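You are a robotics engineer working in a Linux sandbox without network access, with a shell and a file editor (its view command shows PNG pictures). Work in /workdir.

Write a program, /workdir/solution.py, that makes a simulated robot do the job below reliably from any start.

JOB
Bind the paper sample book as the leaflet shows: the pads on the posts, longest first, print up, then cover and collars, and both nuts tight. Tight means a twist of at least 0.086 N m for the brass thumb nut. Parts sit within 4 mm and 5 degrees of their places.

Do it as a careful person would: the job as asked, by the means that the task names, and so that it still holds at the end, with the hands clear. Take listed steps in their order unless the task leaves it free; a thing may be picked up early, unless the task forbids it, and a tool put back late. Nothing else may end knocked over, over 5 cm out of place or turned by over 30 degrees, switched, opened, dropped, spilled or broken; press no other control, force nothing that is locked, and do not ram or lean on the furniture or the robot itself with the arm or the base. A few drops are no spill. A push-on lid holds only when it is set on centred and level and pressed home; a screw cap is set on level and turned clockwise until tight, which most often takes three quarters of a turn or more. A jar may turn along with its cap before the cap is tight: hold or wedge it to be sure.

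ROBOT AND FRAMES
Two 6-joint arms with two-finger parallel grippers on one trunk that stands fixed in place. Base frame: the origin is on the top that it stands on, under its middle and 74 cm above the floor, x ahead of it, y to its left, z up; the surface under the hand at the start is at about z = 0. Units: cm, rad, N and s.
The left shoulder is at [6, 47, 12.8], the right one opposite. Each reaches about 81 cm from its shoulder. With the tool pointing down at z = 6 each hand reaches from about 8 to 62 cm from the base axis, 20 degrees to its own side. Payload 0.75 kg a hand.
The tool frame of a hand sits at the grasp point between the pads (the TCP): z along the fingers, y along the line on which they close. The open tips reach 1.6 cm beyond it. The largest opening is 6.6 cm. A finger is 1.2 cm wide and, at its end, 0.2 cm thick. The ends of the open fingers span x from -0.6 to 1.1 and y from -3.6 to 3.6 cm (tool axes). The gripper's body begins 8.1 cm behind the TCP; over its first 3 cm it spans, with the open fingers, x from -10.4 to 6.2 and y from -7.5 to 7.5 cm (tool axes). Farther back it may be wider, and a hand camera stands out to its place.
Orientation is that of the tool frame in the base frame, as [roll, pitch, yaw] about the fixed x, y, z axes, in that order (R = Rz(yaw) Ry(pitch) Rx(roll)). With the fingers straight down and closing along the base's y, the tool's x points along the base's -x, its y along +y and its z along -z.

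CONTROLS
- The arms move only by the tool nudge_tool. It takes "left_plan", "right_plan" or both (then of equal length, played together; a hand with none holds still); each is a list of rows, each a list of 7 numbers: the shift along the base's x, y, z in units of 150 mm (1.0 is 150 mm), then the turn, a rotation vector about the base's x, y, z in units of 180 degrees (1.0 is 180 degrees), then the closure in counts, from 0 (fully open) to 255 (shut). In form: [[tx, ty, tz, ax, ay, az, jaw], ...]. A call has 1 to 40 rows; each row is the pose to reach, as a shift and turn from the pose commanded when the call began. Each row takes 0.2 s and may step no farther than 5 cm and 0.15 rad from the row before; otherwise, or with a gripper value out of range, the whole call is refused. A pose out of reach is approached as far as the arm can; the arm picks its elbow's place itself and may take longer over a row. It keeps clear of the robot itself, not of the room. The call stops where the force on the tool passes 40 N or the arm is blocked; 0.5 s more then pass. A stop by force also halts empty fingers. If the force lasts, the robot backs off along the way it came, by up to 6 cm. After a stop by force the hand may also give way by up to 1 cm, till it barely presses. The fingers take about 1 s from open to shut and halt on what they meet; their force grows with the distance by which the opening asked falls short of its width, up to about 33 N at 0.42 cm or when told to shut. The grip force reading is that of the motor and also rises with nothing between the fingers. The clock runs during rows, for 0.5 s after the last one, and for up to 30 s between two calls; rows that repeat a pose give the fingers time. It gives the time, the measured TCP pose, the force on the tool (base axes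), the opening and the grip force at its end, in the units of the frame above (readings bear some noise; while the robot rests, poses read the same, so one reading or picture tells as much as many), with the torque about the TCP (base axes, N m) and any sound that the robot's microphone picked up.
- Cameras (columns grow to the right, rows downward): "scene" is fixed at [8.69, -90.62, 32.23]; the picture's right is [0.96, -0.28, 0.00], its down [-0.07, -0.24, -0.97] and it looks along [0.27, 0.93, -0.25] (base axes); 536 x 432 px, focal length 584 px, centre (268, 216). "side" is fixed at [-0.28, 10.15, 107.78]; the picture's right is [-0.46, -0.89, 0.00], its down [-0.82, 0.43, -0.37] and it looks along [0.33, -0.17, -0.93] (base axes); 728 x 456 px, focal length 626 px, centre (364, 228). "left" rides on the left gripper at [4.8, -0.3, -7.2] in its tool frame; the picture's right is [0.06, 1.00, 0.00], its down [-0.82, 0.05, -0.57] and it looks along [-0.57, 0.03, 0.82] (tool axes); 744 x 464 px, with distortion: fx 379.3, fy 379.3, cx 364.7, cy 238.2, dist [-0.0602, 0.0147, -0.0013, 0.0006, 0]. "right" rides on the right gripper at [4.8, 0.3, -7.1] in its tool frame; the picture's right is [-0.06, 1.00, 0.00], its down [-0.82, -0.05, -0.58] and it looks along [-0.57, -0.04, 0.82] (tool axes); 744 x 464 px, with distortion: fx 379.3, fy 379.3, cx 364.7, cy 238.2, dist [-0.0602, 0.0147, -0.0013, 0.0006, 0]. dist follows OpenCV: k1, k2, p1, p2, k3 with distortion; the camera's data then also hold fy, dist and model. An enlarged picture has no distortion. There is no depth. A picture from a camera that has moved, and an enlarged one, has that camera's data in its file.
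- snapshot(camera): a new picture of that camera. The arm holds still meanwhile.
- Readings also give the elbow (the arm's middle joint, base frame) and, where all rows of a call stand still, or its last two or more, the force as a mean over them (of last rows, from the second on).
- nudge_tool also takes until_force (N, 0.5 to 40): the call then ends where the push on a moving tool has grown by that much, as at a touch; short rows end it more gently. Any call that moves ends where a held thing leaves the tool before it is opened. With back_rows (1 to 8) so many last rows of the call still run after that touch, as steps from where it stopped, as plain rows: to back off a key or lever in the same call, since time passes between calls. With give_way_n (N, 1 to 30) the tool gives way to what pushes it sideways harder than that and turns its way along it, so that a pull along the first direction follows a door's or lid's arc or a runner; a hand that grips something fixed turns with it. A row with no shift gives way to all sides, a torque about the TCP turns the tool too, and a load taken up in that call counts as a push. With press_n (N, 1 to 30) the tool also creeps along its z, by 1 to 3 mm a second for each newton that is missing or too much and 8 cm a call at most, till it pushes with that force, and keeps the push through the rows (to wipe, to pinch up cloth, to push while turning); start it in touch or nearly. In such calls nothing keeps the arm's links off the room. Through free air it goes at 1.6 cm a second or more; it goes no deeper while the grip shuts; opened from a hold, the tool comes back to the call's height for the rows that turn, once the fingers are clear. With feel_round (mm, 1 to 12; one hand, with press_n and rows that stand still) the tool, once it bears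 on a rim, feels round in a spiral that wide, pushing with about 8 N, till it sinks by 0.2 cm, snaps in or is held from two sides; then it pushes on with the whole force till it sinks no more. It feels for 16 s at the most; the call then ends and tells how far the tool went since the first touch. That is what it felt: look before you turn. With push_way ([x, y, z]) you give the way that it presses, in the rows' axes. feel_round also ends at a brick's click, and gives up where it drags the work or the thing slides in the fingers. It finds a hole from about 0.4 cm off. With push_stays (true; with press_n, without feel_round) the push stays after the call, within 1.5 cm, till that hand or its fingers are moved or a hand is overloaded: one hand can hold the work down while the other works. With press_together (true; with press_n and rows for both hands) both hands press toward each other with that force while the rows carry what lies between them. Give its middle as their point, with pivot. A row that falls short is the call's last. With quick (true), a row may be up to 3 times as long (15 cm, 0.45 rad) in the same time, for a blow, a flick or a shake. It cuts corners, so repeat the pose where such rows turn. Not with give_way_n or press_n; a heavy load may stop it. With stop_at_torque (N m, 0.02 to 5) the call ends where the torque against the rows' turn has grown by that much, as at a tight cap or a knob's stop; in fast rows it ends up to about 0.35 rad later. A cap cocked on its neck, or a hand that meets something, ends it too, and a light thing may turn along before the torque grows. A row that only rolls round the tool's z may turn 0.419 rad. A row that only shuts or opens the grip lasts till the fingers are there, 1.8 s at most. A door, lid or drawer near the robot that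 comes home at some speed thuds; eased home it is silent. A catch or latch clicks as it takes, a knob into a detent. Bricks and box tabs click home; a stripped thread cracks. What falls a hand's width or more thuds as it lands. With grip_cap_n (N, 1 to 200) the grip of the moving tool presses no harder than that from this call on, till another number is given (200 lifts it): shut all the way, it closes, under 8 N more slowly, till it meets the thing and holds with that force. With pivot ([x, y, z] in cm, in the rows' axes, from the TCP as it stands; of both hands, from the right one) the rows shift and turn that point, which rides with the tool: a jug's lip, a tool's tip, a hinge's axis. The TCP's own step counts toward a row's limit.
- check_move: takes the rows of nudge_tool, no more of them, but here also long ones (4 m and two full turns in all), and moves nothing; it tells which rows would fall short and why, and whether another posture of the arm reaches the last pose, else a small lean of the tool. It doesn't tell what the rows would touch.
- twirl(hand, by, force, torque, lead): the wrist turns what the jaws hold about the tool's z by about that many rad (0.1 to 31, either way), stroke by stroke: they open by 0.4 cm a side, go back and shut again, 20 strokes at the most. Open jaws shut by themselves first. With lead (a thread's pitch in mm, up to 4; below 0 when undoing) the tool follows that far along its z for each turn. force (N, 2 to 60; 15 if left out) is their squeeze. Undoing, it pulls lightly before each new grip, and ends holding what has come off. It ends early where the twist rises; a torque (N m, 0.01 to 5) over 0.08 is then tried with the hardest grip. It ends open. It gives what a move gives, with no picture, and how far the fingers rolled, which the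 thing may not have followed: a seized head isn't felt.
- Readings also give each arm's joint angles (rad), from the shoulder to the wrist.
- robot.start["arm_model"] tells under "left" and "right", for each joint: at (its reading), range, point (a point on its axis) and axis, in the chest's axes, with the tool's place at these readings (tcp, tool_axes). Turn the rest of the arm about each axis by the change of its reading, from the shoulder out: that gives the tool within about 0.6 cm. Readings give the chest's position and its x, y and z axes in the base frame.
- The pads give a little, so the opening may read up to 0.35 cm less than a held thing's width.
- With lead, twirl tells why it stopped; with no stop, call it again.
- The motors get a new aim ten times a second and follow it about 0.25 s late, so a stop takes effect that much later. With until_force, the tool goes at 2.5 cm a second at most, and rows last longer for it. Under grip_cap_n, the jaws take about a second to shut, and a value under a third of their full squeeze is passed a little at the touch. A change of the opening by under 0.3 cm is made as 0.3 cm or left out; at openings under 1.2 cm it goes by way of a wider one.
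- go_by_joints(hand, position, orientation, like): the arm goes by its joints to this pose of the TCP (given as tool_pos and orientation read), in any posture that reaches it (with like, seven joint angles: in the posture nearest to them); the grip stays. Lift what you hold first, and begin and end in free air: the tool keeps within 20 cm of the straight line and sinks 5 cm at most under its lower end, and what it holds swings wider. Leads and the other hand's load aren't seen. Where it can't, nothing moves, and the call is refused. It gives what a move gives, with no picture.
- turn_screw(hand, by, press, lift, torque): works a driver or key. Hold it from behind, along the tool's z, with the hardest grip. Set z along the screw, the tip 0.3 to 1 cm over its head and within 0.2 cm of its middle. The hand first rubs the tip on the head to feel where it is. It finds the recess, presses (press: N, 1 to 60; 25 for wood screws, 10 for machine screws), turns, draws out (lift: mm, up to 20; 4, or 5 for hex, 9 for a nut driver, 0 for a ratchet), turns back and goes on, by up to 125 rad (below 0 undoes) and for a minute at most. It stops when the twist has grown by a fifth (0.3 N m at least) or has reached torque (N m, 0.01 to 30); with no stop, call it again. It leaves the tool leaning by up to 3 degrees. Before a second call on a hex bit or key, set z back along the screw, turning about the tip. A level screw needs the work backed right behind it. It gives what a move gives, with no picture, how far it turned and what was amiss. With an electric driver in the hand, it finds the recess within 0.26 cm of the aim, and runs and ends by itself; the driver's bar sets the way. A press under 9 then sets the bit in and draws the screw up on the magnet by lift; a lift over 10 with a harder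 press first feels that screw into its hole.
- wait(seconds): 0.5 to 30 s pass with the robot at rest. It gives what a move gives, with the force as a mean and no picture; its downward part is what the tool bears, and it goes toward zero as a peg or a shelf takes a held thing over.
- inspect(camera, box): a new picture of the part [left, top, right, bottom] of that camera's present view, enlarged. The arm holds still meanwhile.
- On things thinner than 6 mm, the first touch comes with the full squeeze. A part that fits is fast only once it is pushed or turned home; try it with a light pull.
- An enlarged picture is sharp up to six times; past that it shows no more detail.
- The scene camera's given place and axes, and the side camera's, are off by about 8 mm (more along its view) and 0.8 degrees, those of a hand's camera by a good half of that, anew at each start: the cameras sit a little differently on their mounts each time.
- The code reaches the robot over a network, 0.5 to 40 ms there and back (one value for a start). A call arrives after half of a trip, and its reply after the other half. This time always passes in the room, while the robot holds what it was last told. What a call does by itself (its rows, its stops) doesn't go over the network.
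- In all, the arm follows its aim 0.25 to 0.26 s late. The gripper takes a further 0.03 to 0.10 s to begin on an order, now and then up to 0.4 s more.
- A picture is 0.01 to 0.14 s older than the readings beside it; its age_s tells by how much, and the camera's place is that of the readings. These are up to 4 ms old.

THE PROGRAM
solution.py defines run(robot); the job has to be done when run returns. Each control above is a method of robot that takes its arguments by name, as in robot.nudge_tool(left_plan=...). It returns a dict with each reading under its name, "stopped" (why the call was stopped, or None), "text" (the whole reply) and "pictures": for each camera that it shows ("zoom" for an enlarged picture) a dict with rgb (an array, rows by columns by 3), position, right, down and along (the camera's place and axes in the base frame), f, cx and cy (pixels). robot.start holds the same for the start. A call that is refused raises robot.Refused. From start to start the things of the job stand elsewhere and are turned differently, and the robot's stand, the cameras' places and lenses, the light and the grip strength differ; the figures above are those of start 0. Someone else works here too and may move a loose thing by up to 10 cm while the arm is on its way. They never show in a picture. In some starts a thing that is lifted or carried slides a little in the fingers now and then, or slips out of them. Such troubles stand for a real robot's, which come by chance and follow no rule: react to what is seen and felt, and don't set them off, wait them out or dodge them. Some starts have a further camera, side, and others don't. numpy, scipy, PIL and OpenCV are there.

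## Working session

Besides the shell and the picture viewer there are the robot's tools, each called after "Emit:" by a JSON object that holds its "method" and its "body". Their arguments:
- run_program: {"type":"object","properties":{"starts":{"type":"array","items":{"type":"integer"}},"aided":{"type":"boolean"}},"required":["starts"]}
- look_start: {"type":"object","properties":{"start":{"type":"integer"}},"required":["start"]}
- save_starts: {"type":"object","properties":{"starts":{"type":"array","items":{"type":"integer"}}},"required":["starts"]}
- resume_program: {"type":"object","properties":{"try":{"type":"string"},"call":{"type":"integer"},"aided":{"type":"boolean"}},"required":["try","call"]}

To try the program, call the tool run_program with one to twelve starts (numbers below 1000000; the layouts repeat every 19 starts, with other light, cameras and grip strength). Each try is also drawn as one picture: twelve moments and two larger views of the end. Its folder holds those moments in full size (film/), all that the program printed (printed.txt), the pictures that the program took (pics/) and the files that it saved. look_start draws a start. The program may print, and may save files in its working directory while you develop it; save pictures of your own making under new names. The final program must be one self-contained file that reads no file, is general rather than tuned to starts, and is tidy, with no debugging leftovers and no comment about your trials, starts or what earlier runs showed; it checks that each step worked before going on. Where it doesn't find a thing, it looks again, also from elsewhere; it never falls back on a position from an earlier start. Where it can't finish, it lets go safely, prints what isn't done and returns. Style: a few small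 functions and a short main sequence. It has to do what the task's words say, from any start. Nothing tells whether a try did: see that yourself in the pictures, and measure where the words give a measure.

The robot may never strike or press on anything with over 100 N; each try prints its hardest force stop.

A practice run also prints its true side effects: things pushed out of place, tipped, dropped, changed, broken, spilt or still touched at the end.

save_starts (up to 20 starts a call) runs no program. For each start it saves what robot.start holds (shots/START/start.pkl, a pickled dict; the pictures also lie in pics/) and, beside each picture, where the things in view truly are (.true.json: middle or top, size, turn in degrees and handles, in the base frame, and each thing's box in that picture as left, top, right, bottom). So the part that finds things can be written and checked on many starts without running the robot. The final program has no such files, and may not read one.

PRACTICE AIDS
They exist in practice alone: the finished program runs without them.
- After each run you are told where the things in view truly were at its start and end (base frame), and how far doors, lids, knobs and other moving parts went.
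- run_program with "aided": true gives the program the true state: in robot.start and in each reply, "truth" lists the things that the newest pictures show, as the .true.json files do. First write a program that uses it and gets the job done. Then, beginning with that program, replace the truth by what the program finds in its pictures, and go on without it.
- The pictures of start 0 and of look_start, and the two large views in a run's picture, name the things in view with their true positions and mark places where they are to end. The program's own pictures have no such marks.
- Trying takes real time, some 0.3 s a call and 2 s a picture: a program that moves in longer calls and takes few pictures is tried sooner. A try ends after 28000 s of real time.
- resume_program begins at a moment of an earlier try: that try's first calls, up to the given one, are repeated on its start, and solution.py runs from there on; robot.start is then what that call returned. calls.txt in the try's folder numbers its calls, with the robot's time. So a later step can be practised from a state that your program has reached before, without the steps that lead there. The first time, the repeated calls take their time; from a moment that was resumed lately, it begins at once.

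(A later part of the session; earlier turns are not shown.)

```bash
cd /workdir; cat src/a_base.py src/b_arm.py
```

```text
"""Bind the paper sample book: pads, cover, collars and nuts go onto the two posts.

Lengths are in cm. A pose is a 4 x 4 matrix in the base frame. A pad's frame lies on its top
face, midway between its holes, with x towards the near end of the holes' edge.
"""
import cv2
import numpy as np
from scipy.spatial.transform import Rotation


class Mishap(Exception):
    """A step did not come off."""


def check(good, trouble):
    if not good:
        raise Mishap(trouble)


# ---------------------------------------------------------------- poses

def turn(vector):
    return cv2.Rodrigues(np.array(vector, float))[0]


def pose(position=(0, 0, 0), axes=np.eye(3)):
    result = np.eye(4)
    result[:3, :3], result[:3, 3] = axes, position
    return result


def level(x, y, z, yaw=0.0):
    return pose((x, y, z), turn((0, 0, yaw)))


def pointing(tilt=0.0):
    """A tool that points down, closes along y and has its tips swung towards x by tilt."""
    return pose(axes=turn((0, np.pi - tilt, 0)))


def moved(start, step):
    """The pose after a shift and a turn, both in base axes."""
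    return pose(start[:3, 3] + step[:3], turn(step[3:]) @ start[:3, :3])


def raised(start, height):
    return pose((0, 0, height)) @ start


def gap(start, goal):
    """The step that moves start to goal."""
    spin = Rotation.from_matrix(goal[:3, :3] @ start[:3, :3].T).as_rotvec()
    return np.r_[goal[:3, 3] - start[:3, 3], spin]


def apply(frame, points):
    return np.asarray(points, float) @ frame[:3, :3].T + frame[:3, 3]


def spread(frames, points):
    """As apply, for an array of frames."""
    return points @ np.swapaxes(frames[..., :3, :3], -1, -2) + frames[..., None, :3, 3]


def heading(frame):
    return np.arctan2(frame[..., 1, 0], frame[..., 0, 0])


def wrapped(angle):
    return (angle + np.pi) % (2 * np.pi) - np.pi


def ramp(value, none, full):
    return np.clip((value - none) / (full - none), 0, 1)


inv, norm = np.linalg.inv, np.linalg.norm


# ---------------------------------------------------------------- arms

JOINTS = [0, 1, 3, 4, 5, 6]
SHOULDER = np.eye(6)[1]
DEAD_BAND = np.array([3, 4, 9, 4, 4, 2]) * 1e-3     # how far each joint trails its command, unloaded
OPEN, SHUT = 0, 255
TIP = 1.6                                           # the fingertips, beyond the tool's origin
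STRETCH = 59.8                                      # from shoulder to wrist, at the most


def camera_pose(picture):
    axes = np.array([picture["right"], picture["down"], picture["along"]]).T
    return pose(picture["position"], Rotation.from_matrix(axes).as_matrix())


class Arm:
    """One arm: its kinematics, the errors of its readings, and moves that allow for friction."""

    def __init__(self, robot, side):
        self.robot, self.side = robot, side
        start = robot.start
        model = start["arm_model"][side]
        chest = pose(start["chest position"], np.array(start["chest axes"]).T)
        self.rest = np.array(model["at"])[JOINTS]
        self.points = apply(chest, model["point"])[JOINTS]
        self.axes = np.array(model["axis"])[JOINTS] @ chest[:3, :3].T
        self.axes /= norm(self.axes, axis=1)[:, None]
        self.home = self.reading(start)
        self.wrist = apply(inv(self.home), self.points[4])
        self.sample = start["pictures"][side]
        self.mount = inv(self.home) @ camera_pose(self.sample)
        self.errors = np.zeros(11)
        self.lens = np.eye(4)
        self.slack = np.zeros(6)
        self.jaw, self.held = OPEN, None
        self.table = None
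        self.take(start)

    def reading(self, reply):
        axes = Rotation.from_euler("xyz", reply[self.side + "_orientation"]).as_matrix()
        return pose(reply[self.side + "_tool_pos"], axes)

    def take(self, reply):
        self.reply, self.opening = reply, reply[self.side + "_opening"]
        self.q = self.solve(self.reading(reply), np.array(reply[self.side + "_joint angles"])[JOINTS], self.chain)

    def chain(self, q):
        """The tool's pose as the motors read it, and its Jacobian."""
        frame, axes, points = np.eye(4), [], []
        for axis, point, angle in zip(self.axes, self.points, q - self.rest):
            axes.append(frame[:3, :3] @ axis)
            points.append(apply(frame, point))
            spin = turn(axis * angle)
            frame = frame @ pose(point - spin @ point, spin)
        frame = frame @ self.home
        return frame, np.hstack([np.cross(axes, frame[:3, 3] - points), axes]).T

    def true(self, q):
        """As chain, with the joints' offsets and the sag of shoulder and elbow."""
        sag = np.zeros(6)
        sag[1:3] = self.errors[6:8] * self.chain(q)[1][2, 1:3] / 50
        return self.chain(q + self.errors[:6] + sag)

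    def solve(self, goal, q, model=None):
        for _ in range(30):
            frame, jacobian = (model or self.true)(q)
            step = np.linalg.lstsq(jacobian, gap(frame, goal), rcond=None)[0]
            q = q + step / max(1, 2 * norm(step))
            if norm(step) < 1e-5:
                return q
        return None

    def camera(self, tool):
        return tool @ pose((0, 0, TIP), turn(self.errors[8:])) @ pose((0, 0, -TIP)) @ self.lens @ self.mount

    @property
    def tool(self):
        return self.true(self.q)[0]

    def bearings(self, tools):
        """For poses of the tool: the way from shoulder to wrist, its azimuth, and the hand's roll."""
        way = tools[..., :3, :3] @ self.wrist + tools[..., :3, 3] - self.points[1]
        azimuth = np.arctan2(way[..., 1], way[..., 0])
        return way, azimuth, wrapped(azimuth - heading(tools) - np.pi)

    def strain(self, tools):
        """How awkward poses of the tool are. Infinite where they are out of reach."""
        way, azimuth, roll = self.bearings(tools)
        stretch = norm(way, axis=-1)
        cost = ramp(stretch, 55, STRETCH) ** 2 + ramp(norm(way[..., :2], axis=-1), 25, 12) + 0.1 * (roll - azimuth / 2) ** 2
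        return np.where((stretch < STRETCH) & (abs(roll) < 2.7), cost, np.inf)

    def posture(self, goal):
        """The joint angles that reach a true pose, or come as near to it as they can."""
        way, azimuth, roll = self.bearings(goal)
        spare = np.sqrt((STRETCH + 0.1) ** 2 - way[2] ** 2) / norm(way[:2]) - 1
        q = self.solve(pose((*way[:2] * min(spare, 0), 0)) @ goal, np.array([-azimuth, 0.3, 1.5, 0, 1.3, -roll]))
        check(q is not None, "a pose is out of reach")
        return q

    def trail(self, q, way):
        """How far joints that go a given way, from -1 to 1, trail their command. The load adds friction."""
        load = SHOULDER * (abs(self.chain(q)[1][2, 1]) / 50)
        return way * DEAD_BAND + (way - 1) * 0.017 * load

    def play(self, aims, **options):
        """Command a series of postures."""
        here = self.chain(self.q + self.slack)[0]
        rows = [[*map(float, gap(here, self.chain(aim)[0]) / np.repeat([15, np.pi], 3)), self.jaw] for aim in aims]
        self.take(self.robot.nudge_tool(**{self.side + "_plan": rows}, **options))
        self.slack = np.clip(aims[-1] - self.q, self.trail(self.q, -1), self.trail(self.q, 1))
        if self.reply["stopped"]:
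            self.slack *= 0
            raise Mishap(self.reply["stopped"])

    def course(self, end, count, bow=0):
        """Postures from the present one to another, on a straight line or one that bows out along x."""
        first, last = self.chain(self.q)[0][:3, 3], self.chain(end)[0][:3, 3]
        parts, postures = np.linspace(0, 1, count + 1), [self.q]
        for part in parts[1:] - 0.05 * np.sin(2 * np.pi * parts[1:]):
            between = self.q + part * (end - self.q)
            place = first + part * (last - first) + (bow * np.sin(np.pi * part), 0, 0)
            found = self.solve(pose(place, self.chain(between)[0][:3, :3]), between, self.chain)
            postures.append(between if found is None else found)
        return np.array(postures)

    def move(self, goal, pace=2.8, bow=0):
        """Go to a true pose, at about pace cm a row."""
        end = self.posture(goal)
        rough = [self.chain(q)[0] for q in self.course(end, 10, bow)]
        steps = norm(np.reshape([gap(a, b) for a, b in zip(rough, rough[1:])], (10, 2, 3)), axis=2)
        postures = self.course(end, int(10 * (steps / (1.25 * pace, 0.1)).max()) + 2, bow)
        low, high = self.trail(self.q, -1), self.trail(self.q, 1)
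        way, aims = 2 * (self.slack - low) / (high - low) - 1, []
        for before, q in zip(postures, postures[1:]):
            way = np.clip(way + np.clip((q - before) / 5e-4, -1, 1), -1, 1)
            aims.append(q + self.trail(q, way))
        self.play([*aims, aims[-1]][:40])
        if len(aims) > 39:
            self.move(goal, pace)

    def reach(self, goal, within=0.25):
        for _ in range(4):
            self.move(goal)
            if norm(gap(self.tool, goal) * [1, 1, 1, 10, 10, 10]) < within:
                break

    def press(self, goal):
        """Go gently down to a pose, or until the hand rests on something."""
        for _ in range(4):
            height = self.tool[2, 3]
            self.move(goal, 0.7)
            if not goal[2, 3] + 0.08 < self.tool[2, 3] < height - 0.05:
                break

    def lower(self, goal):
        self.reach(raised(goal, 1.6))
        self.press(goal)

    def grip(self, jaw):
        """Set the jaws, with the joints' push taken off."""
        rest = self.q + self.trail(self.q, 0.3 * SHOULDER)
        self.jaw = jaw
        self.play([rest] * 6)

    def settle(self, held, goal, within):
        """Bring a held frame over a goal with the light joints, shaken free of their friction."""
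        for _ in range(10):
            tool, joints = self.true(self.q)
            miss = gap(tool @ held, goal)
            joints[:3] += np.cross(joints[3:].T, tool[:3, :3] @ held[:3, 3]).T
            if np.hypot(norm(miss[:2]), 1.8 * miss[5]) < within and abs(miss[2]) < 0.2:
                return True
            free = [2, 3, 4, 5] if abs(miss[2]) > 0.15 else [3, 4, 5]
            wanted = [2, 0, 1, 5][-len(free):]
            change, shake = np.zeros(6), np.zeros(6)
            change[free] = np.linalg.solve(joints[np.ix_(wanted, free)], miss[wanted])
            shake[free] = np.array([0, 0, -0.018, 0.018, 0.018, 0.01])[free]
            self.play([self.q + self.slack + change + part * shake for part in (1, -0.75, 0.55, -0.4, 0.25, -0.1, 0)])
        return False

    def sink(self, depth, **options):
        """Lower the tool by the shoulder alone, which leaves the wrist's aim as it is."""
        start = self.q + np.where(SHOULDER, self.trail(self.q, 1), self.slack)
        angle = -depth / self.true(self.q)[1][2, 1]
        self.play([start + SHOULDER * part * angle for part in np.linspace(0, 1, 3 + int(depth * 4))], **options)

    def look(self, point=None, zoom=1):
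        """A picture from the hand's camera, enlarged round a point."""
        if zoom == 1:
            return View(self, self.robot.snapshot(camera=self.side)["pictures"][self.side])
        size, local = np.array(self.sample["rgb"].shape[1::-1]), apply(inv(self.camera(self.tool)), point)
        middle = local[:2] / local[2] * self.sample["f"] + (self.sample["cx"], self.sample["cy"])
        corner = np.clip(middle - size / zoom / 2, 0, size - size / zoom)
        part = [int(edge) for edge in np.r_[corner, corner + size / zoom]]
        return View(self, self.robot.inspect(camera=self.side, box=part)["pictures"]["zoom"])
```

```bash
cd /workdir; cat src/c_view.py src/d_things.py
```

```text
# ---------------------------------------------------------------- pictures

TONES = np.array([[1, 0, 1 / 3], [-1, -1, 1 / 3], [0, 1, 1 / 3]], np.float32)


def tones(rgb):
    """Red against green, blue against green, and brightness, all as logarithms."""
    return np.log(np.float32(rgb) + 1) @ TONES


def like(colour, spread=(0.1, 0.1, 0.25)):
    """A test, from 0 to 1, of how near tones are to a colour."""
    return lambda tone: np.exp(-0.5 * (((tone - np.float32(colour)) / np.float32(spread)) ** 2).sum(-1))


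def glare(tone):
    """Brass that mirrors a lamp."""
    return ramp(tone[..., 1] + 1.5 * tone[..., 0], -0.04, -0.1)


def brass(tone):
    red, blue, _ = np.moveaxis(tone, -1, 0)
    return np.maximum(ramp(blue, -0.05, -0.3), glare(tone)) * ramp(red, 0.4, 0.25) * ramp(red, -0.3, -0.2)


def warmer(warmth):
    """A test for brass, whatever it mirrors, against a ground of a given warmth."""
    return lambda tone: np.maximum(ramp(tone[..., 0] - tone[..., 1] - warmth, 0.03, 0.18), glare(tone))


def steel(tone):
    red, blue, bright = np.moveaxis(tone, -1, 0)
    return (ramp(blue - red + 0.4 * np.maximum(bright, 0), 0.08, 0.28) * ramp(bright, -0.6, -0.4)
            * ramp(blue, 0.03, 0.1) * ramp(red, -0.42, -0.32) * ramp(red, 0.08, 0.0))


def dark(tone):
    return ramp(tone[..., 2], -0.3, -0.65)


class View:
    """A picture of a hand's camera without distortion, with tones taken against the table's."""

    def __init__(self, arm, picture):
        self.arm, self.rgb = arm, picture["rgb"]
        self.f, self.centre = picture["f"], np.array([picture["cx"], picture["cy"]]) - 0.5
        self.matrix = np.array([[self.f, 0, self.centre[0]], [0, self.f, self.centre[1]], [0, 0, 1]])
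        if "dist" in picture:
            self.rgb = cv2.undistort(self.rgb, self.matrix, np.array(picture["dist"]))
        self.tones = tones(cv2.GaussianBlur(self.rgb, (3, 3), 0))
        self.size = np.array(self.rgb.shape[1::-1])
        self.q = arm.solve(camera_pose(picture) @ inv(arm.mount), arm.q, arm.chain)
        self.opening = arm.opening
        self.place()

    def place(self):
        """Set the camera where the arm's present calibration puts it."""
        self.tool = self.arm.true(self.q)[0]
        self.camera = self.arm.camera(self.tool)
        self.hidden = np.zeros(self.size[::-1], np.uint8)
        for side in (-1, 1):
            wedge = np.array([(0.9, -0.1, 1.65), (-0.35, -0.1, 1.65), (-1.6, -0.1, -6), (-1.6, 12, -6),
                              (2.0, 3.8, -4.2)]) + (0, self.opening / 2, 0)
            corners = self.pixels(apply(self.tool, wedge * (1, side, 1)))
            cv2.fillPoly(self.hidden, [np.int32(corners)], 1)

    def pixels(self, points):
        local = apply(inv(self.camera), points)
        return local[..., :2] / np.maximum(local[..., 2:], 0.1) * self.f + self.centre

    def ground(self, pixels, height):
        """Where the rays through pixels meet a level plane."""
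        flat = (np.asarray(pixels, float) - self.centre) / self.f
        rays = np.concatenate([flat, np.ones_like(flat[..., :1])], -1) @ self.camera[:3, :3].T
        return self.camera[:3, 3] + rays * (height - self.camera[2, 3]) / np.minimum(rays[..., 2:], -0.01)

    def shows(self, pixels, margin=2, fingers=True):
        inside = ((pixels >= margin) & (pixels < self.size - 1 - margin)).all(-1)
        column, row = np.int32(np.clip(pixels, 0, self.size - 1)).T
        return inside & ~(fingers & (self.hidden[row, column].T > 0))

    def sample(self, pixels):
        grid = np.float32(pixels).reshape(len(pixels), -1, 2)
        colours = cv2.remap(np.float32(self.rgb), grid, None, cv2.INTER_LINEAR, borderMode=cv2.BORDER_REPLICATE)
        return colours.reshape(*pixels.shape[:-1], 3)

    def tone(self, rgb=None):
        return (self.tones if rgb is None else tones(rgb)) - self.arm.table

    def colour(self, points):
        return np.median(self.tone(self.sample(self.pixels(points)[None]))[0], 0)

    def edges(self, points, tangents, inside, reach):
        """Search across an outline for the places where a colour ends."""
        pixels = self.pixels(points)
        along = self.pixels(points + 0.01 * tangents) - pixels
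        along /= norm(along, axis=1)[:, None]
        across = along[:, ::-1] * (-1, 1)
        steps = np.arange(-reach - 2, reach + 2.1, 0.5)
        grid = pixels[:, None] + steps[:, None] * across[:, None]
        colours = self.sample(grid[:, :, None] + np.array([-1, 0, 1])[:, None] * along[:, None, None]).mean(2)
        member = inside(self.tone(colours))
        slope = cv2.GaussianBlur(norm(colours[:, 5:-3] - colours[:, 3:-5], axis=2), (5, 1), 1.0)
        score = np.sqrt(slope) * np.maximum(member[:, :-8] - member[:, 8:], 0)
        rows, best = np.arange(len(points))[:, None], score.argmax(1)[:, None]
        near = np.clip(best + np.arange(-3, 4), 0, slope.shape[1] - 1)
        weights = np.maximum(slope[rows, near] - 0.6 * slope[rows, near].max(1)[:, None], 0) + 1e-6
        offsets = (weights * steps[4:-4][near]).sum(1) / weights.sum(1)
        return pixels + offsets[:, None] * across, across, score.max(1) > 0.5


def line(start, end, count):
    """Outline points with their tangents. Seen from the camera, the inside is on the left."""
    start, end = np.array(start, float), np.array(end, float)
    points = start + (np.arange(count)[:, None] + 0.5) / count * (end - start)
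    return np.stack([points, np.tile((end - start) / norm(end - start), (count, 1))], 1)


def arc(centre, radius, first, last, count):
    angles = first + (np.arange(count) + 0.5) / count * (last - first)
    out = np.c_[np.cos(angles), np.sin(angles), 0 * angles]
    return np.stack([centre + radius * out, np.cross((0, 0, np.sign(last - first)), out)], 1)


def turned(profile):
    """Points on a body that is round about z, from its radii and heights."""
    return np.vstack([arc((0, 0, z), radius, 0, 2 * np.pi, 60)[:, 0] for radius, z in profile])


def rectangle(back, front, half, long=24, short=12):
    corners = [(back, -half, 0), (front, -half, 0), (front, half, 0), (back, half, 0), (back, -half, 0)]
    return np.vstack([line(a, b, n) for a, b, n in zip(corners, corners[1:], (long, short) * 2)])


def silhouette(eye, points, count=60):
    """The outline of the hull of points near the origin, as an eye sees it."""
    back = eye / norm(eye)
    right = np.cross((0.6, 0.8, 0), back)
    flat = points @ np.array([right, np.cross(back, right)]).T / ((eye - points) @ back)[:, None]
    hull = cv2.convexHull(np.float32(1000 * flat), returnPoints=False)[:, 0]
    hull = np.r_[hull, hull[0]]
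    way = np.r_[0, np.cumsum(norm(np.diff(flat[hull], axis=0), axis=1))]
    index, part = np.divmod(np.interp((np.arange(count) + 0.5) / count * way[-1], way, np.arange(len(way))), 1)
    start, end = points[hull[np.int32(index)]], points[hull[np.int32(index) + 1]]
    return np.stack([start + part[:, None] * (end - start), (end - start) / norm(end - start, axis=1)[:, None]], 1)


class Fit:
    """The pose at which a thing's outlines lie on a picture's edges.

    parts(eye) lists outlines and the colour test of their inside, for a camera at eye in the
    thing's frame. spread is the doubt in the guess, shifts then turns, in base axes.
    """

    def __init__(self, view, parts, guess, spread, reach=(10, 6, 3, 2), fingers=True):
        self.view, self.pose = view, guess
        prior = np.diag(np.array(spread, float) ** -2)
        for width in reach:
            found = []
            for outline, inside in parts(apply(inv(self.pose), view.camera[:3, 3])):
                points, tangents = apply(self.pose, outline[:, 0]), outline[:, 1] @ self.pose[:3, :3].T
                shown = view.shows(view.pixels(points), 3, fingers)
                found.append((outline[:, 0], shown, *view.edges(points, tangents, inside, width)))
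            local, shown, pixels, across, sharp = (np.concatenate(column) for column in zip(*found))
            for scale in width * np.array([0.7, 0.5, 0.3, 0.25]):
                points = apply(self.pose, local)
                miss = ((view.pixels(points) - pixels) * across).sum(1)
                slopes = np.stack([((view.pixels(points + 1e-3 * axis) - pixels) * across).sum(1) - miss
                                   for axis in np.eye(3)], 1) * 1e3
                slopes = np.hstack([slopes, np.cross(points - self.pose[:3, 3], slopes)])
                weighted = slopes.T * (shown & sharp) / (1 + (miss / scale) ** 2) ** 2
                self.information = weighted @ slopes
                pull = weighted @ miss + prior @ gap(guess, self.pose)
                self.pose = moved(self.pose, -np.linalg.solve(self.information + prior, pull))
        self.relative = inv(view.camera) @ self.pose
        self.points, self.miss = local, miss
        self.shown, self.hits = shown, shown & sharp & (abs(miss) < 1.2 * max(1, view.f / 800))
        self.share = self.hits.sum() / max(shown.sum(), 1)


# ---------------------------------------------------------------- the things of the job

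# name: length, thickness and tone, in the leaflet's order
SHEETS = {"black pad": (20.0, 0.6, (-0.20, 0.31, -0.68)), "purple pad": (18.5, 0.6, (0.20, 0.70, -0.22)),
          "blue pad": (17.0, 0.6, (-0.51, 0.60, -0.22)), "teal pad": (15.5, 0.6, (-0.87, 0.18, -0.19)),
          "green pad": (14.0, 0.6, (-0.62, -0.22, -0.23)), "yellow pad": (12.5, 0.6, (0.03, -0.53, 0.07)),
          "orange pad": (11.0, 0.6, (0.35, -0.29, -0.09)), "red pad": (9.5, 0.6, (0.67, 0.20, -0.24)),
          "pink pad": (8.0, 0.6, (0.16, 0.24, 0.17)), "cover": (6.5, 0.5, (0.25, 0.01, -0.41))}
STACK = np.cumsum([sheet[1] for sheet in SHEETS.values()])
HALF_WIDTH, HOLE_END, HOLE_RADIUS, POST_Y = 2.8, 1.19, 0.32, 1.8
BOARD_TOP, POST_HEIGHT = 1.0, 7.3
PLATE = (-22.56, 3.43, 4.99)
REST_TOP = 1.4


def finger_parts(opening):
    corners = np.array([(-0.47, 0, 0.5), (-0.3, 0, 1.6), (0.77, 0, 1.6), (0.96, 0.68, 0.4)]) + (0, opening / 2, 0)
    sides = (corners[::-1], corners * (1, -1, 1))
    outline = np.vstack([line(side[k], side[k + 1], 16)[2:-2] for side in sides for k in range(3)])
    return lambda eye: [(outline, dark)]


def sheet_parts(name, inside):
    rim = rectangle(HOLE_END - SHEETS[name][0], HOLE_END, HALF_WIDTH)
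    holes = [arc((0, side * POST_Y, 0), HOLE_RADIUS, 2 * np.pi, 0, 12) for side in (-1, 1)]
    return lambda eye: [(np.vstack([rim, *holes]), inside)]


def post_outline(eye, y, length):
    """The sides and the tapered tip of so much of a post's upper end."""
    top = np.array([0, y, POST_HEIGHT])
    outline = silhouette(eye - top, turned([(0.15, 0), (0.247, -0.16), (0.247, -length)]), 44)
    return outline[outline[:, 0, 2] > 0.01 - length] + [top, (0, 0, 0)]


def board_parts(eye):
    return [(rectangle(*PLATE), steel)] + [(post_outline(eye, y, 6.5), brass) for y in (-POST_Y, POST_Y)]


def calibrate_lens(arm, views):
    """Learn how the camera sits on its mount from the fingertips' outline."""
    arm.table = np.median(np.vstack([tones(view.rgb[5:150:3, ::3]).reshape(-1, 3) for view in views]), 0)
    fits = [Fit(view, finger_parts(view.opening), view.tool, [0.5] * 3 + [0.008] * 3, (40, 25, 10, 5, 3, 2), False)
            for view in views]
    best = max(fits, key=lambda fit: fit.share)
    arm.lens = inv(best.pose) @ best.view.tool @ arm.lens
    for view in views:
        view.place()
    return best.share > 0.85


def blobs(mask, smallest):
    mask = cv2.morphologyEx(np.uint8(mask), cv2.MORPH_OPEN, np.ones((3, 3), np.uint8))
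    outlines = cv2.findContours(mask, cv2.RETR_EXTERNAL, cv2.CHAIN_APPROX_NONE)[0]
    return [outline[:, 0] for outline in outlines if cv2.contourArea(outline) >= smallest]


def box(points, yaw):
    """The level frame, length and width of the least box round points, facing roughly along yaw."""
    middle, (length, width), angle = cv2.minAreaRect(np.float32(points[:, :2]))
    angle = np.radians(angle)
    if width > length:
        length, width, angle = width, length, angle + np.pi / 2
    return level(*middle, points[0, 2], angle + np.pi * (np.cos(angle - yaw) < 0)), length, width


def colour_within(view, outline):
    mask = cv2.fillPoly(np.zeros_like(view.hidden), [outline], 1)
    return np.median(view.tone(view.rgb[mask > 0]), 0)


def find_sheet(view, name, yaw=0.0, top=REST_TOP + 0.6, lean=0.05):
    """The best fit of a pad or the cover in a picture. Its holes are expected along yaw."""
    length, _, colour = SHEETS[name]
    fits = []
    for outline in blobs((like(colour, (0.06, 0.08, 0.2))(view.tone()) > 0.15) & (view.hidden == 0), 150):
        frame, long, wide = box(view.ground(outline, top), yaw)
        parts = sheet_parts(name, like(colour_within(view, outline), (0.08, 0.08, 0.15)))
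        for quarter, along, across in ((0, long, wide), (2, long, wide), (1, wide, long), (3, wide, long)):
            if 0.55 * length < along < 1.2 * length + 1 and 4.3 < across < 7.5 and frame[0, 3] < 60:
                guess = frame @ level(0, 0, 0, quarter * np.pi / 2) @ pose((along / 2 - HOLE_END, 0, 0))
                fit = Fit(view, parts, guess, [2, 2, 2, lean, lean, 0.1])
                if fit.share > 0.55 and fit.hits[24:36].sum() > 5 and fit.hits.sum() > 45:
                    fits.append((fit.hits.sum() + 5 * np.cos(heading(fit.pose) - yaw), fit))
    return max(fits, key=lambda entry: entry[0])[1] if fits else None


def find_board(view):
    """The best fit of the plate that holds the back board with its posts."""
    fits = []
    for outline in blobs((steel(view.tone()) > 0.5) & (view.hidden == 0), 1000):
        frame, long, wide = box(view.ground(outline, BOARD_TOP), 0)
        if 17 < long < 29 and 8 < wide < 12.5:
            for end in (long / 2 - PLATE[1], -long / 2 - PLATE[0]):
                fit = Fit(view, board_parts, frame @ pose((end, 0, 0)), [2, 2, 2, 0.05, 0.05, 0.1], (16, 12, 8, 5, 3, 2))
                if fit.share > 0.6 and fit.hits[72:].sum() > 20 and fit.hits[:72].sum() > 35:
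                    fits.append(fit)
    return max(fits, key=lambda fit: fit.hits.sum()) if fits else None


def calibrate_joints(arms, marks):
    """Adjust the arms' errors till all fits of a thing agree and show it level at its height.

    marks lists name, height and fit. Returns each thing's pose.
    """
    places = {name: np.array([*fit.pose[:2, 3], heading(fit.pose)]) for name, _, fit in marks}
    doubt = np.r_[np.tile([0.01, 0.015, 0.015, 0.06, 0.03, 0.08, 0.01, 0.01, 0.008, 0.008, 0.008], len(arms)),
                  np.full(3 * len(places), 100)]
    for patience in (1e5, 1e3, 100, 30, 10, 10, 10):
        normal = np.diag(doubt ** -2)
        pull = normal @ np.concatenate([arm.errors for arm in arms] + [np.zeros(3 * len(places))])
        for name, height, fit in marks:
            arm, (x, y, yaw) = fit.view.arm, places[name]
            tool, joints = arm.true(fit.view.q)
            seen = arm.camera(tool) @ fit.relative
            lens = np.vstack([np.cross(tool[:3, :3].T, -TIP * tool[:3, 2]).T, tool[:3, :3]])
            twists = np.hstack([joints, joints[:, 1:3] * joints[2, 1:3] / 50, lens])
            twists[:3] += np.cross(twists[3:].T, seen[:3, 3] - tool[:3, 3]).T
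            slopes = np.zeros((6, len(doubt)))
            slopes[:, 11 * arms.index(arm):][:, :11] = twists
            slopes[[0, 1, 5], 11 * len(arms) + 3 * list(places).index(name) + np.arange(3)] = -1
            miss = gap(level(x, y, height, yaw), seen)
            weight = inv(inv(fit.information + 1e-3 * np.eye(6)) + np.diag([0.03] * 3 + [0.002] * 3) ** 2)
            weight /= 1 + miss @ weight @ miss / patience
            normal += slopes.T @ weight @ slopes
            pull += slopes.T @ weight @ miss
        step = -np.linalg.solve(normal, pull)
        for arm, part in zip(arms, step[:11 * len(arms)].reshape(-1, 11)):
            arm.errors += part
        for place, part in zip(places.values(), step[11 * len(arms):].reshape(-1, 3)):
            place += part
    return {name: level(*places[name][:2], height, places[name][2]) for name, height, _ in marks}
```

```bash
cd /workdir; cat src/e_survey.py src/f_parts.py
```

```text
# ---------------------------------------------------------------- the table

CELL = 0.25
GRID = np.dstack(np.meshgrid(np.arange(-10, 75, CELL), np.arange(-75, 75, CELL), indexing="ij"))
TURNS = np.radians(np.arange(-180, 180, 15))


def mosaic(views, height, measure=lambda tone: tone):
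    """What pictures show at each cell of a level plane, the nearer ones counting more. 0 where none does."""
    points = np.dstack([GRID, np.full(GRID.shape[:2], height)])
    total, weights = 0, 1e-9
    for view in views:
        pixels = view.pixels(points)
        weight = np.atleast_3d(view.shows(pixels, 6) * (30 / norm(points - view.camera[:3, 3], axis=2)) ** 8)
        total, weights = total + weight * np.atleast_3d(measure(view.tone(view.sample(pixels)))), weights + weight
    return np.squeeze(total / weights)


def cells(points):
    index = np.int32(np.round((points[..., :2] - GRID[0, 0]) / CELL))
    return tuple(np.moveaxis(np.clip(index, 0, np.array(GRID.shape[:2]) - 1), -1, 0))


def hand_points(opening):
    """Points on the fingers and on the underside of the gripper and its camera, in the tool's frame."""
    fingers = [(x * (1 + 0.15 * up) + 0.2, side * (opening / 2 + out * (0.25 + 0.62 * up)), TIP - up)
               for x in (-0.6, 0.6) for side in (-1, 1) for out in (0, 1) for up in (0, 0.6, 1.2, 2.4, 4, 6)]
    body = [(x, y, -8.1) for x in np.linspace(-10.4, 6.2, 9) for y in np.linspace(-7.5, 7.5, 8)]
    return np.array(fingers + body + [(x, y, -6.5) for x in (4, 6) for y in (-2.5, 0, 2.5)])


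class Table:
    """Where the table is taken up, and how high."""

    def __init__(self, views, board, bases):
        red, blue, _ = np.moveaxis(cv2.GaussianBlur(mosaic(views, 0.3), (0, 0), 1), -1, 0)
        self.taken = (red - blue > 0.09) | (red - blue < -0.13) | (abs(red + 0.4 * blue) > 0.06) | (red == 0)
        solid = cv2.morphologyEx(np.uint8(self.taken & (GRID[..., 0] > 50)), cv2.MORPH_CLOSE, np.ones((5, 5)))
        behind = np.maximum.accumulate(cv2.morphologyEx(solid, cv2.MORPH_OPEN, np.ones((36, 36))), 0)
        self.tall = 3.0 * behind + 1.75 * CELL * np.cumsum(behind, 0)
        for centre, radius, height in [((0, 0), 5, 5), ((0, 0), 3, 20)] + [(base[:2], 7.5, 20) for base in bases]:
            self.tall[norm(GRID - centre, axis=2) < radius] = height
        x, y = np.moveaxis((GRID - board[:2, 3]) @ board[:2, :2], -1, 0)
        for length, top in [(0, 0)] + list(zip([sheet[0] for sheet in SHEETS.values()], STACK)):
            self.tall[(x > HOLE_END - length) & (x < HOLE_END) & (abs(y) < HALF_WIDTH)] = BOARD_TOP + top
        self.tall[(abs(x) < HOLE_END) & (abs(y) < HALF_WIDTH)] = BOARD_TOP + POST_HEIGHT + 0.5
        self.taken |= (self.tall > 0) | (GRID[..., 0] < 0)
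        self.tall = cv2.dilate(self.tall, np.ones((7, 7)))

    def room(self, ignore=None):
        """How far each cell is from the nearest thing, but for a small one at a given place."""
        free = ~self.taken if ignore is None else ~self.taken | (norm(GRID - ignore[:2, 3], axis=2) < 1.35)
        return CELL * cv2.distanceTransform(np.uint8(free), cv2.DIST_L2, 5)

    def risk(self, tools, opening, room):
        """How near poses of the hand come to things. Infinite where they meet a tall one."""
        points = spread(tools, hand_points(opening))
        index, z = cells(points), points[..., 2]
        crowded = (ramp(room[index], 1.0, 0) * ramp(z, 2.6, 1.4)).sum(-1) / 8
        return np.where(((self.tall[index] > 0) & (self.tall[index] + 0.5 > z)).any(-1), np.inf, crowded)

    def clear_height(self, tools, points):
        """The height at which the tool, with these points on it, passes over everything on its way."""
        places = spread(tools, points)
        return (np.maximum(self.tall[cells(places)], 2.2) + 1.6 - places[..., 2] + tools[:, 2:3, 3]).max()


# ---------------------------------------------------------------- survey

# where the left hand's camera looks from: x, y, z, yaw and tilt in degrees
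LOOKOUTS = [(28, 24, 40, 0, 6), (30, 24, 40, 0, -22), (19, 26, 39, 0, -24), (18, 36, 31, 20, 0), (20, 8, 30, -30, -5),
            (16, 22, 32, -80, -8)]


def lookout(arm, x, y, z, yaw, tilt):
    side = np.sign(arm.points[0, 1])
    arm.move(level(x, side * y, z, np.radians(side * yaw)) @ pointing(np.radians(tilt)) @ pose(-arm.mount[:3, 3]))
    return arm.look()


def park(arm):
    home = level(27, 0.85 * arm.points[0, 1], 25) @ pointing()
    if arm.tool[2, 3] < 12:
        arm.move(raised(arm.tool, 13 - arm.tool[2, 3]))
    if norm(gap(arm.tool, home)) > 3:
        arm.move(home)


def look_round(arms, shift=0):
    views = []
    for arm in arms:
        park(arm)
    for arm in arms:
        views += [lookout(arm, *place + shift * np.array([-1, 2, -2, 6, 0])) for place in LOOKOUTS]
        park(arm)
    return views


def sightings(views):
    marks = []
    for view in views:
        marks += [(name, REST_TOP + SHEETS[name][1], find_sheet(view, name)) for name in SHEETS]
        marks.append(("board", BOARD_TOP, find_board(view)))
    return [mark for mark in marks if mark[2] and mark[2].share > 0.7]


def survey(arms):
    """Look over the table and calibrate both arms on what lies there. Returns places and pictures."""
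    views = look_round(arms)
    for arm in arms:
        calibrate_lens(arm, [view for view in views if view.arm is arm])
    for _ in range(2):
        places = calibrate_joints(arms, sightings(views))
        for view in views:
            view.place()
    return places, views


# ---------------------------------------------------------------- the parts

TILTS = np.radians([0, 12, 24])


def search_widths(view, guess, widths):
    """Widths in cm as pixels at a thing's distance."""
    return np.int32(np.maximum(view.f / norm(guess[:3, 3] - view.camera[:3, 3]) * np.array(widths), 3))


class Sheet:
    """A pad or the cover. It is gripped by its long edges, just behind the holes."""

    width, jaw, zoom, upright, is_round = 2 * HALF_WIDTH, OPEN, 1, True, False

    def __init__(self, name, place):
        self.name, self.place = name, place
        self.length, self.foot, self.colour = SHEETS[name]
        self.points = np.array([(x, y, -self.foot) for x in HOLE_END - np.linspace(0, self.length, 13)
                                for y in (-HALF_WIDTH, 0, HALF_WIDTH)])

    def alike(self, frames):
        return np.array(frames)

    def ways(self):
        """The tool's pose on the part as it is taken and as it is left, and whether that suits the posts."""
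        grasps = [pose((-2, 0, -self.foot - 0.1)) @ pointing(tilt) @ pose((0, 0, -TIP)) for tilt in TILTS]
        return [(grasp, grasp, True) for grasp in grasps]

    def stand_off(self, eye):
        """How far off its way onto the posts it lets an eye, given in its frame, see their tips."""
        return np.array([-HOLE_END - 3 * (HOLE_END - eye[0]) / eye[2], 0, 0.8])

    def find(self, bench):
        fits = [fit for fit in (find_sheet(view, self.name) for view in bench.views) if fit]
        return max(fits, key=lambda fit: fit.hits.sum() * fit.share).pose if fits else None

    def fit(self, view, guess, held=False):
        colour = view.colour(apply(guess, [(x, y, 0) for x in np.linspace(-2, 0.5, 6) for y in np.linspace(-1, 1, 6)]))
        fit = Fit(view, sheet_parts(self.name, like(colour, (0.1, 0.1, 0.2))), guess, [1, 1, 1, 0.04, 0.08, 0.1],
                  search_widths(view, guess, [0.8, 0.4, 0.2, 0.1, 0.05, 0]), not held)
        pinned = fit.hits[24:36].sum() + fit.hits[72:].sum() > 12
        middle = view.tone(view.sample(view.pixels(apply(fit.pose, self.points[4:-3:3] * (1, 1, 0)))[None]))
        known = held or like(self.colour, (0.09, 0.1, 0.5))(middle).max() > 0.1
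        return fit if known and pinned and fit.share > 0.6 else None

    def examine(self, view):
        return self.fit(view, self.place) or find_sheet(view, self.name, heading(self.place))


class Round:
    """A collar or a nut. Its frame is level and lies at its middle."""

    width, jaw, zoom, upright, is_round = 1.5, 150, 3, True, True

    def __init__(self):
        self.place = None
        self.points = arc((0, 0, -self.foot), 0.75, 0, 2 * np.pi, 8)[:, 0]

    def alike(self, frames):
        return np.array([frame @ level(0, 0, 0, yaw) for frame in frames for yaw in TURNS])

    def grasp(self, tilt, depth=None):
        """Unless told how far they reach past the middle, the fingertips go down to the table."""
        depth = depth or (self.foot - 0.5 * np.sin(tilt)) / np.cos(tilt)
        return pointing(tilt) @ pose((-0.05, 0, depth - TIP))

    def stand_off(self, eye):
        return np.array([1, 0, 1.8])

    def peaks(self, views):
        """The places that most look like this kind of part, the best first."""
        radius = CELL * np.hypot(*np.mgrid[-8:9, -8:9])
        inner, outer = radius < 0.7, abs(radius - self.halo) < 0.25
        score = cv2.filter2D(mosaic(views, 1.5 * self.foot, self.metal), -1, inner / inner.sum() - outer / outer.sum())
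        tops = (score == cv2.dilate(score, np.ones((7, 7)))) & (score > 0.3) & (abs(GRID[..., 1]) < 68)
        return GRID[tops][np.argsort(-score[tops])]

    def find(self, bench):
        for place in self.peaks(bench.views):
            if bench.table.tall[cells(place)] == 0 and all(norm(place - other) > 1.5 for other in bench.visited):
                bench.visited.append(place)
                return level(*place, self.foot)

    def fit_outline(self, view, parts, guess, held, yaw=0, fingers=True):
        lean = 0.03 if held else 1e-3
        return Fit(view, parts, guess, [0.5, 0.5, 0.5, lean, lean, yaw + 1e-3],
                   search_widths(view, guess, [0.4, 0.25, 0.15, 0.08, 0.04, 0]), fingers)

    def examine(self, view):
        for place in self.peaks([view])[:3]:
            fit = self.examine_at(view, level(*place, self.foot, heading(self.place)))
            if fit:
                return fit


class Collar(Round):
    name, foot, halo, metal = "collar", 0.3, 1.25, staticmethod(steel)

    def ways(self):
        return [(self.grasp(tilt), self.grasp(tilt), True) for tilt in TILTS]

    def fit(self, view, guess, held=False):
        top = (0, 0, self.foot)
        ring = np.vstack([arc(top, 0.75, 0, 2 * np.pi, 48), arc(top, 0.28, 2 * np.pi, 0, 24)])
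        inside = like(view.colour(apply(guess, arc(top, 0.5, 0, 2 * np.pi, 24)[:, 0])), (0.05, 0.06, 0.2))
        fit = self.fit_outline(view, lambda eye: [(ring, inside)], guess, held, 0, not held)
        return fit if fit.share > 0.6 - 0.15 * held and fit.hits[:48].sum() > 20 else None

    examine_at = fit


class Nut(Round):
    """Lying on its side, its open end points along its frame's x."""

    name, foot, halo, metal = "nut", 0.6, 1.55, staticmethod(brass)
    HULL = turned([(0.69, 0.6), (0.75, 0.54), (0.75, -0.35), (0.7, -0.4), (0.575, -0.6)])
    tipped = 0      # quarter turns from upright

    @property
    def upright(self):
        return self.tipped == 0

    def ways(self):
        if self.upright:
            return [(self.grasp(tilt), self.grasp(tilt), tilt == 0) for tilt in TILTS]
        forward, back = self.grasp(np.radians(40), 0.4), self.grasp(np.radians(-30), 0.4)
        return [(forward, back, False), (level(0, 0, 0, np.pi) @ back, forward, False)]

    def fit(self, view, guess, held=False):
        points = self.HULL @ turn((0, self.tipped * np.pi / 2, 0))
        around = view.colour(apply(guess, silhouette(apply(inv(guess), view.camera[:3, 3]), 1.4 * points)[:, 0]))
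        inside = warmer(max(around[0] - around[1], -0.02))
        fit = self.fit_outline(view, lambda eye: [(silhouette(eye, points), inside)], guess, held, 0.3 * (self.tipped == 1))
        return fit if fit.share > 0.55 else None

    def examine_at(self, view, guess):
        """Tell how the nut lies: by its outline, and by whether its top is smooth or shows the bore."""
        trials = []
        for self.tipped, yaw in [(0, 0)] + [(1, yaw) for yaw in TURNS[::2]]:
            fit = self.fit(view, guess @ level(0, 0, 0, yaw))
            trials += [(fit.share, self.tipped, fit)] if fit and fit.share > 0.8 else []
        _, self.tipped, fit = max(trials, key=lambda trial: trial[0], default=(0, 0, None))
        if fit and self.upright:
            face = np.dstack([*np.mgrid[-16:17, -16:17] / 40, np.full((33, 33), self.foot)])
            bright = view.tone(view.sample(view.pixels(apply(fit.pose, face))))[..., 2]
            self.tipped = 2 * ((cv2.GaussianBlur(bright, (0, 0), 1) - cv2.GaussianBlur(bright, (0, 0), 3)).std() > 0.013)
        return fit
```

```bash
cd /workdir; cat src/g_plan.py src/h_handle.py src/i_main.py
```

```text
# ---------------------------------------------------------------- planning

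class Bench:
    """The arms, and what they have seen of the table."""

    def __init__(self, robot):
        self.arms = [Arm(robot, side) for side in ("left", "right")]
        self.places, views = survey(self.arms)
        self.board, self.rounds = self.places["board"], 0
        self.take(views)

    def take(self, views):
        self.views, self.visited = views, []
        self.table = Table(views, self.board, [arm.points[0] for arm in self.arms])

    def look_again(self):
        """Look over the table anew, each time from other places."""
        self.rounds += 1
        self.take(look_round(self.arms, (0, 1, -1)[self.rounds % 3]))


def effort(table, arm, part, tools, room):
    """The cost of poses of the tool in which a part is taken from the table or left on it."""
    return arm.strain(raised(tools, 1.6)) + 2 * (1 + tools[..., 2, 2]) + table.risk(tools, part.width + 1.2, room)


def free_spots(table, part):
    """Poses of a part on the bare table, by place and yaw, and how cramped they are."""
    room = table.room()
    places = [level(x, y, part.foot) for x in range(8, 48, 2) for y in range(-36, 37, 2)
              if room[cells(np.array([x, y]))] > 2 and (abs(y) < 15 or x % 4 == y % 4 == 0)]
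    spots = np.array(places)[:, None] @ np.array([level(0, 0, 0, yaw) for yaw in TURNS])
    least = room[cells(spread(spots, part.points))].min(-1)
    return spots, np.where(least > 0.8, 2 * ramp(least, 3 + part.is_round, 0.8), np.inf)


def plan(bench, part, seats):
    """Choose an arm, a grasp and where the part goes: to a seat, or else to a spot on its way there.

    Returns the arm, the part's frame, the grasps for taking and leaving it, the target and whether that is a seat.
    """
    table, ways = bench.table, [(arm, *way) for arm in bench.arms for way in part.ways()]
    sources = np.array([part.place]) if getattr(part, "tipped", 0) == 1 else part.alike([part.place])
    targets = bench.board @ part.alike(seats)
    room = table.room(part.place)
    taking = np.array([effort(table, arm, part, sources @ first, room) for arm, first, _, _ in ways])
    over = raised(targets, POST_HEIGHT + BOARD_TOP + part.foot + 0.4 - targets[0, 2, 3])
    leaving = np.array([arm.strain(over @ last) + heading(targets) ** 2 + (0 if suits else np.inf)
                        for arm, _, last, suits in ways])
    direct = np.isfinite(taking.min(1) + leaving.min(1)).any()
    if not direct:
        targets, cramped = free_spots(table, part)
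        there = np.array([effort(table, arm, part, targets @ last, table.room()) for arm, _, last, _ in ways])
        if part.upright:
            onward = (there + leaving.min(1)[:, None, None]).min(0)
            onward = onward.min(1, keepdims=True) if part.is_round else onward
        else:
            onward = np.roll(there, len(TURNS) // 2, 2)
        leaving, targets = (there + onward + cramped).reshape(len(ways), -1), targets.reshape(-1, 4, 4)
    total = taking.min(1) + leaving.min(1)
    best = total.argmin()
    part.place = None
    check(np.isfinite(total[best]), "no hand can get at it")
    arm, first, last, _ = ways[best]
    return arm, sources[taking[best].argmin()], first, last, targets[leaving[best].argmin()], direct


# ---------------------------------------------------------------- handling

def travel(bench, arm, goal, load=np.zeros((0, 3))):
    """Go to a pose, high enough for the hand and the points of its load to pass over everything."""
    for other in bench.arms:
        if other is not arm:
            park(other)
    points, end = np.vstack([hand_points(arm.opening), load]), arm.posture(goal)
    needs = {bow: bench.table.clear_height(np.array([arm.true(q)[0] for q in arm.course(end, 16, bow)]), points)
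             for bow in (0, 8, -8)}
    bow = min(needs, key=lambda bow: max(needs[bow], 14))
    height = min(needs[bow], 20)
    if arm.tool[2, 3] < height - 0.5:
        arm.move(raised(arm.tool, height - arm.tool[2, 3]))
    arm.move(raised(goal, max(height - goal[2, 3], 0)), bow=bow)
    if goal[2, 3] < height:
        arm.move(goal)


def carry(bench, arm, part, place):
    travel(bench, arm, place @ inv(arm.held), apply(arm.held, part.points))


def measure_hold(arm, part, view=None):
    """See how the part sits in the fingers now."""
    check(arm.opening > part.width - 0.35, "it has slipped out of the fingers")
    view = view or arm.look(apply(arm.tool, arm.held[:3, 3]), part.zoom)
    fit = part.fit(view, view.tool @ arm.held, True)
    check(fit, "it does not sit well in the fingers")
    arm.held = inv(view.tool) @ fit.pose


def pick(bench, arm, part, source, grasp):
    """Take a part, unless it turns out to lie otherwise than planned for."""
    part.place, upright = source, part.upright
    travel(bench, arm, source @ grasp @ pose((0, 0, -9)))
    arm.grip(part.jaw)
    fit = part.examine(arm.look(source[:3, 3], part.zoom))
    if fit and part.upright == upright and norm(gap(source, fit.pose) * [1, 1, 1, 5, 5, 5]) < 2.5:
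        arm.move(raised(fit.pose @ grasp, 2))
        fit = part.fit(arm.look(fit.pose[:3, 3], part.zoom), fit.pose)
    elif fit:
        part.place = fit.pose
        return False
    part.place = fit and fit.pose
    check(fit, "it is not where it was seen")
    arm.lower(part.place @ grasp)
    arm.grip(SHUT)
    check(abs(arm.opening - part.width) < 0.3, "the fingers missed it")
    arm.held, part.place = inv(arm.tool) @ part.place, None
    arm.move(raised(arm.tool, 4), 1.5)
    measure_hold(arm, part)
    return True


def let_go(arm, part):
    arm.held = None
    arm.grip(part.jaw)
    arm.move(raised(arm.tool, 3), 1.5)


def put_down(bench, arm, part, spot, grasp):
    travel(bench, arm, raised(spot @ grasp, 2), apply(arm.held, part.points))
    check(arm.opening > part.width - 0.35, "it has slipped out of the fingers")
    arm.held, part.place = None, spot
    arm.lower(raised(spot @ grasp, 0.1))
    let_go(arm, part)


def find_posts(view, board, sides):
    """The board's pose from the tips of its posts."""
    fit = Fit(view, lambda eye: [(post_outline(eye, y, 0.8), brass) for y in sides], board,
              [0.3, 0.3, 0.3, 1e-4, 1e-4, 0.01], (20, 12, 6, 4, 3))
    check(fit.share > 0.6, "the posts are not to be seen")
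    return fit.pose


def thread(bench, arm, part, target):
    """Feed the held part onto the posts and lower it to its target."""
    seat = inv(bench.board) @ target
    above = raised(seat, POST_HEIGHT + part.foot + 0.4 - seat[2, 3])
    for _ in range(4):
        aside = part.stand_off(arm.camera(inv(arm.held))[:3, 3])
        carry(bench, arm, part, bench.board @ above @ pose(aside))
        view = arm.look(apply(bench.board @ above, 0.6 * aside), 2)
        measure_hold(arm, part, view)
        bench.board = find_posts(view, bench.board, (-POST_Y, POST_Y))
        start = bench.board @ above
        arm.move(raised(start, 1.2) @ inv(arm.held), 1)
        arm.move(start @ inv(arm.held), 0.7)
        arm.settle(arm.held, start, 0.03)
        for _ in range(4):
            if (arm.tool @ arm.held)[2, 3] > start[2, 3] - 1.1:
                arm.sink(0.5)
        measure_hold(arm, part)
        if (arm.tool @ arm.held)[2, 3] < start[2, 3] - 0.75:
            break
    else:
        raise Mishap("it does not go onto the posts")
    goal, arm.held = raised(bench.board @ seat @ inv(arm.held), 0.15), None
    arm.press(goal)
    let_go(arm, part)


def is_seated(bench, arm, part, target):
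    travel(bench, arm, raised(target, 11.5 - target[2, 3]) @ part.ways()[1][0] @ pose((0, 0, -1)))
    fit = part.fit(arm.look(target[:3, 3], part.zoom), target)
    return fit and norm(gap(target, fit.pose)[:3]) < 0.4


def free_hands(bench, part):
    """After a mishap, put down what a hand holds, or else open it."""
    for arm in bench.arms:
        if arm.held is not None and arm.opening > part.width - 0.35:
            grasp = inv(arm.held)
            spots, cramped = free_spots(bench.table, part)
            cost = cramped + effort(bench.table, arm, part, spots @ grasp, bench.table.room())
            put_down(bench, arm, part, spots.reshape(-1, 4, 4)[cost.argmin()], grasp)
        elif arm.jaw == SHUT:
            let_go(arm, part)


def install(bench, part, seats):
    """Bring a part from wherever it lies to one of the seats, and strike that seat off."""
    for _ in range(10):
        try:
            free_hands(bench, part)
            if part.place is None and part.is_round:
                part.place = part.find(bench)
            if part.place is None:
                bench.look_again()
                part.place = part.find(bench)
            check(part.place is not None, "it is nowhere to be seen")
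            arm, source, first, last, target, direct = plan(bench, part, seats)
            if not pick(bench, arm, part, source, first):
                continue
            if not direct:
                put_down(bench, arm, part, target, last)
                continue
            thread(bench, arm, part, target)
            check(is_seated(bench, arm, part, target), "it is not at its place")
            seats.pop(np.argmin([norm((bench.board @ seat - target)[:3, 3]) for seat in seats]))
            return True
        except Mishap as mishap:
            print(f"{part.name}: {mishap}")
    return False
```

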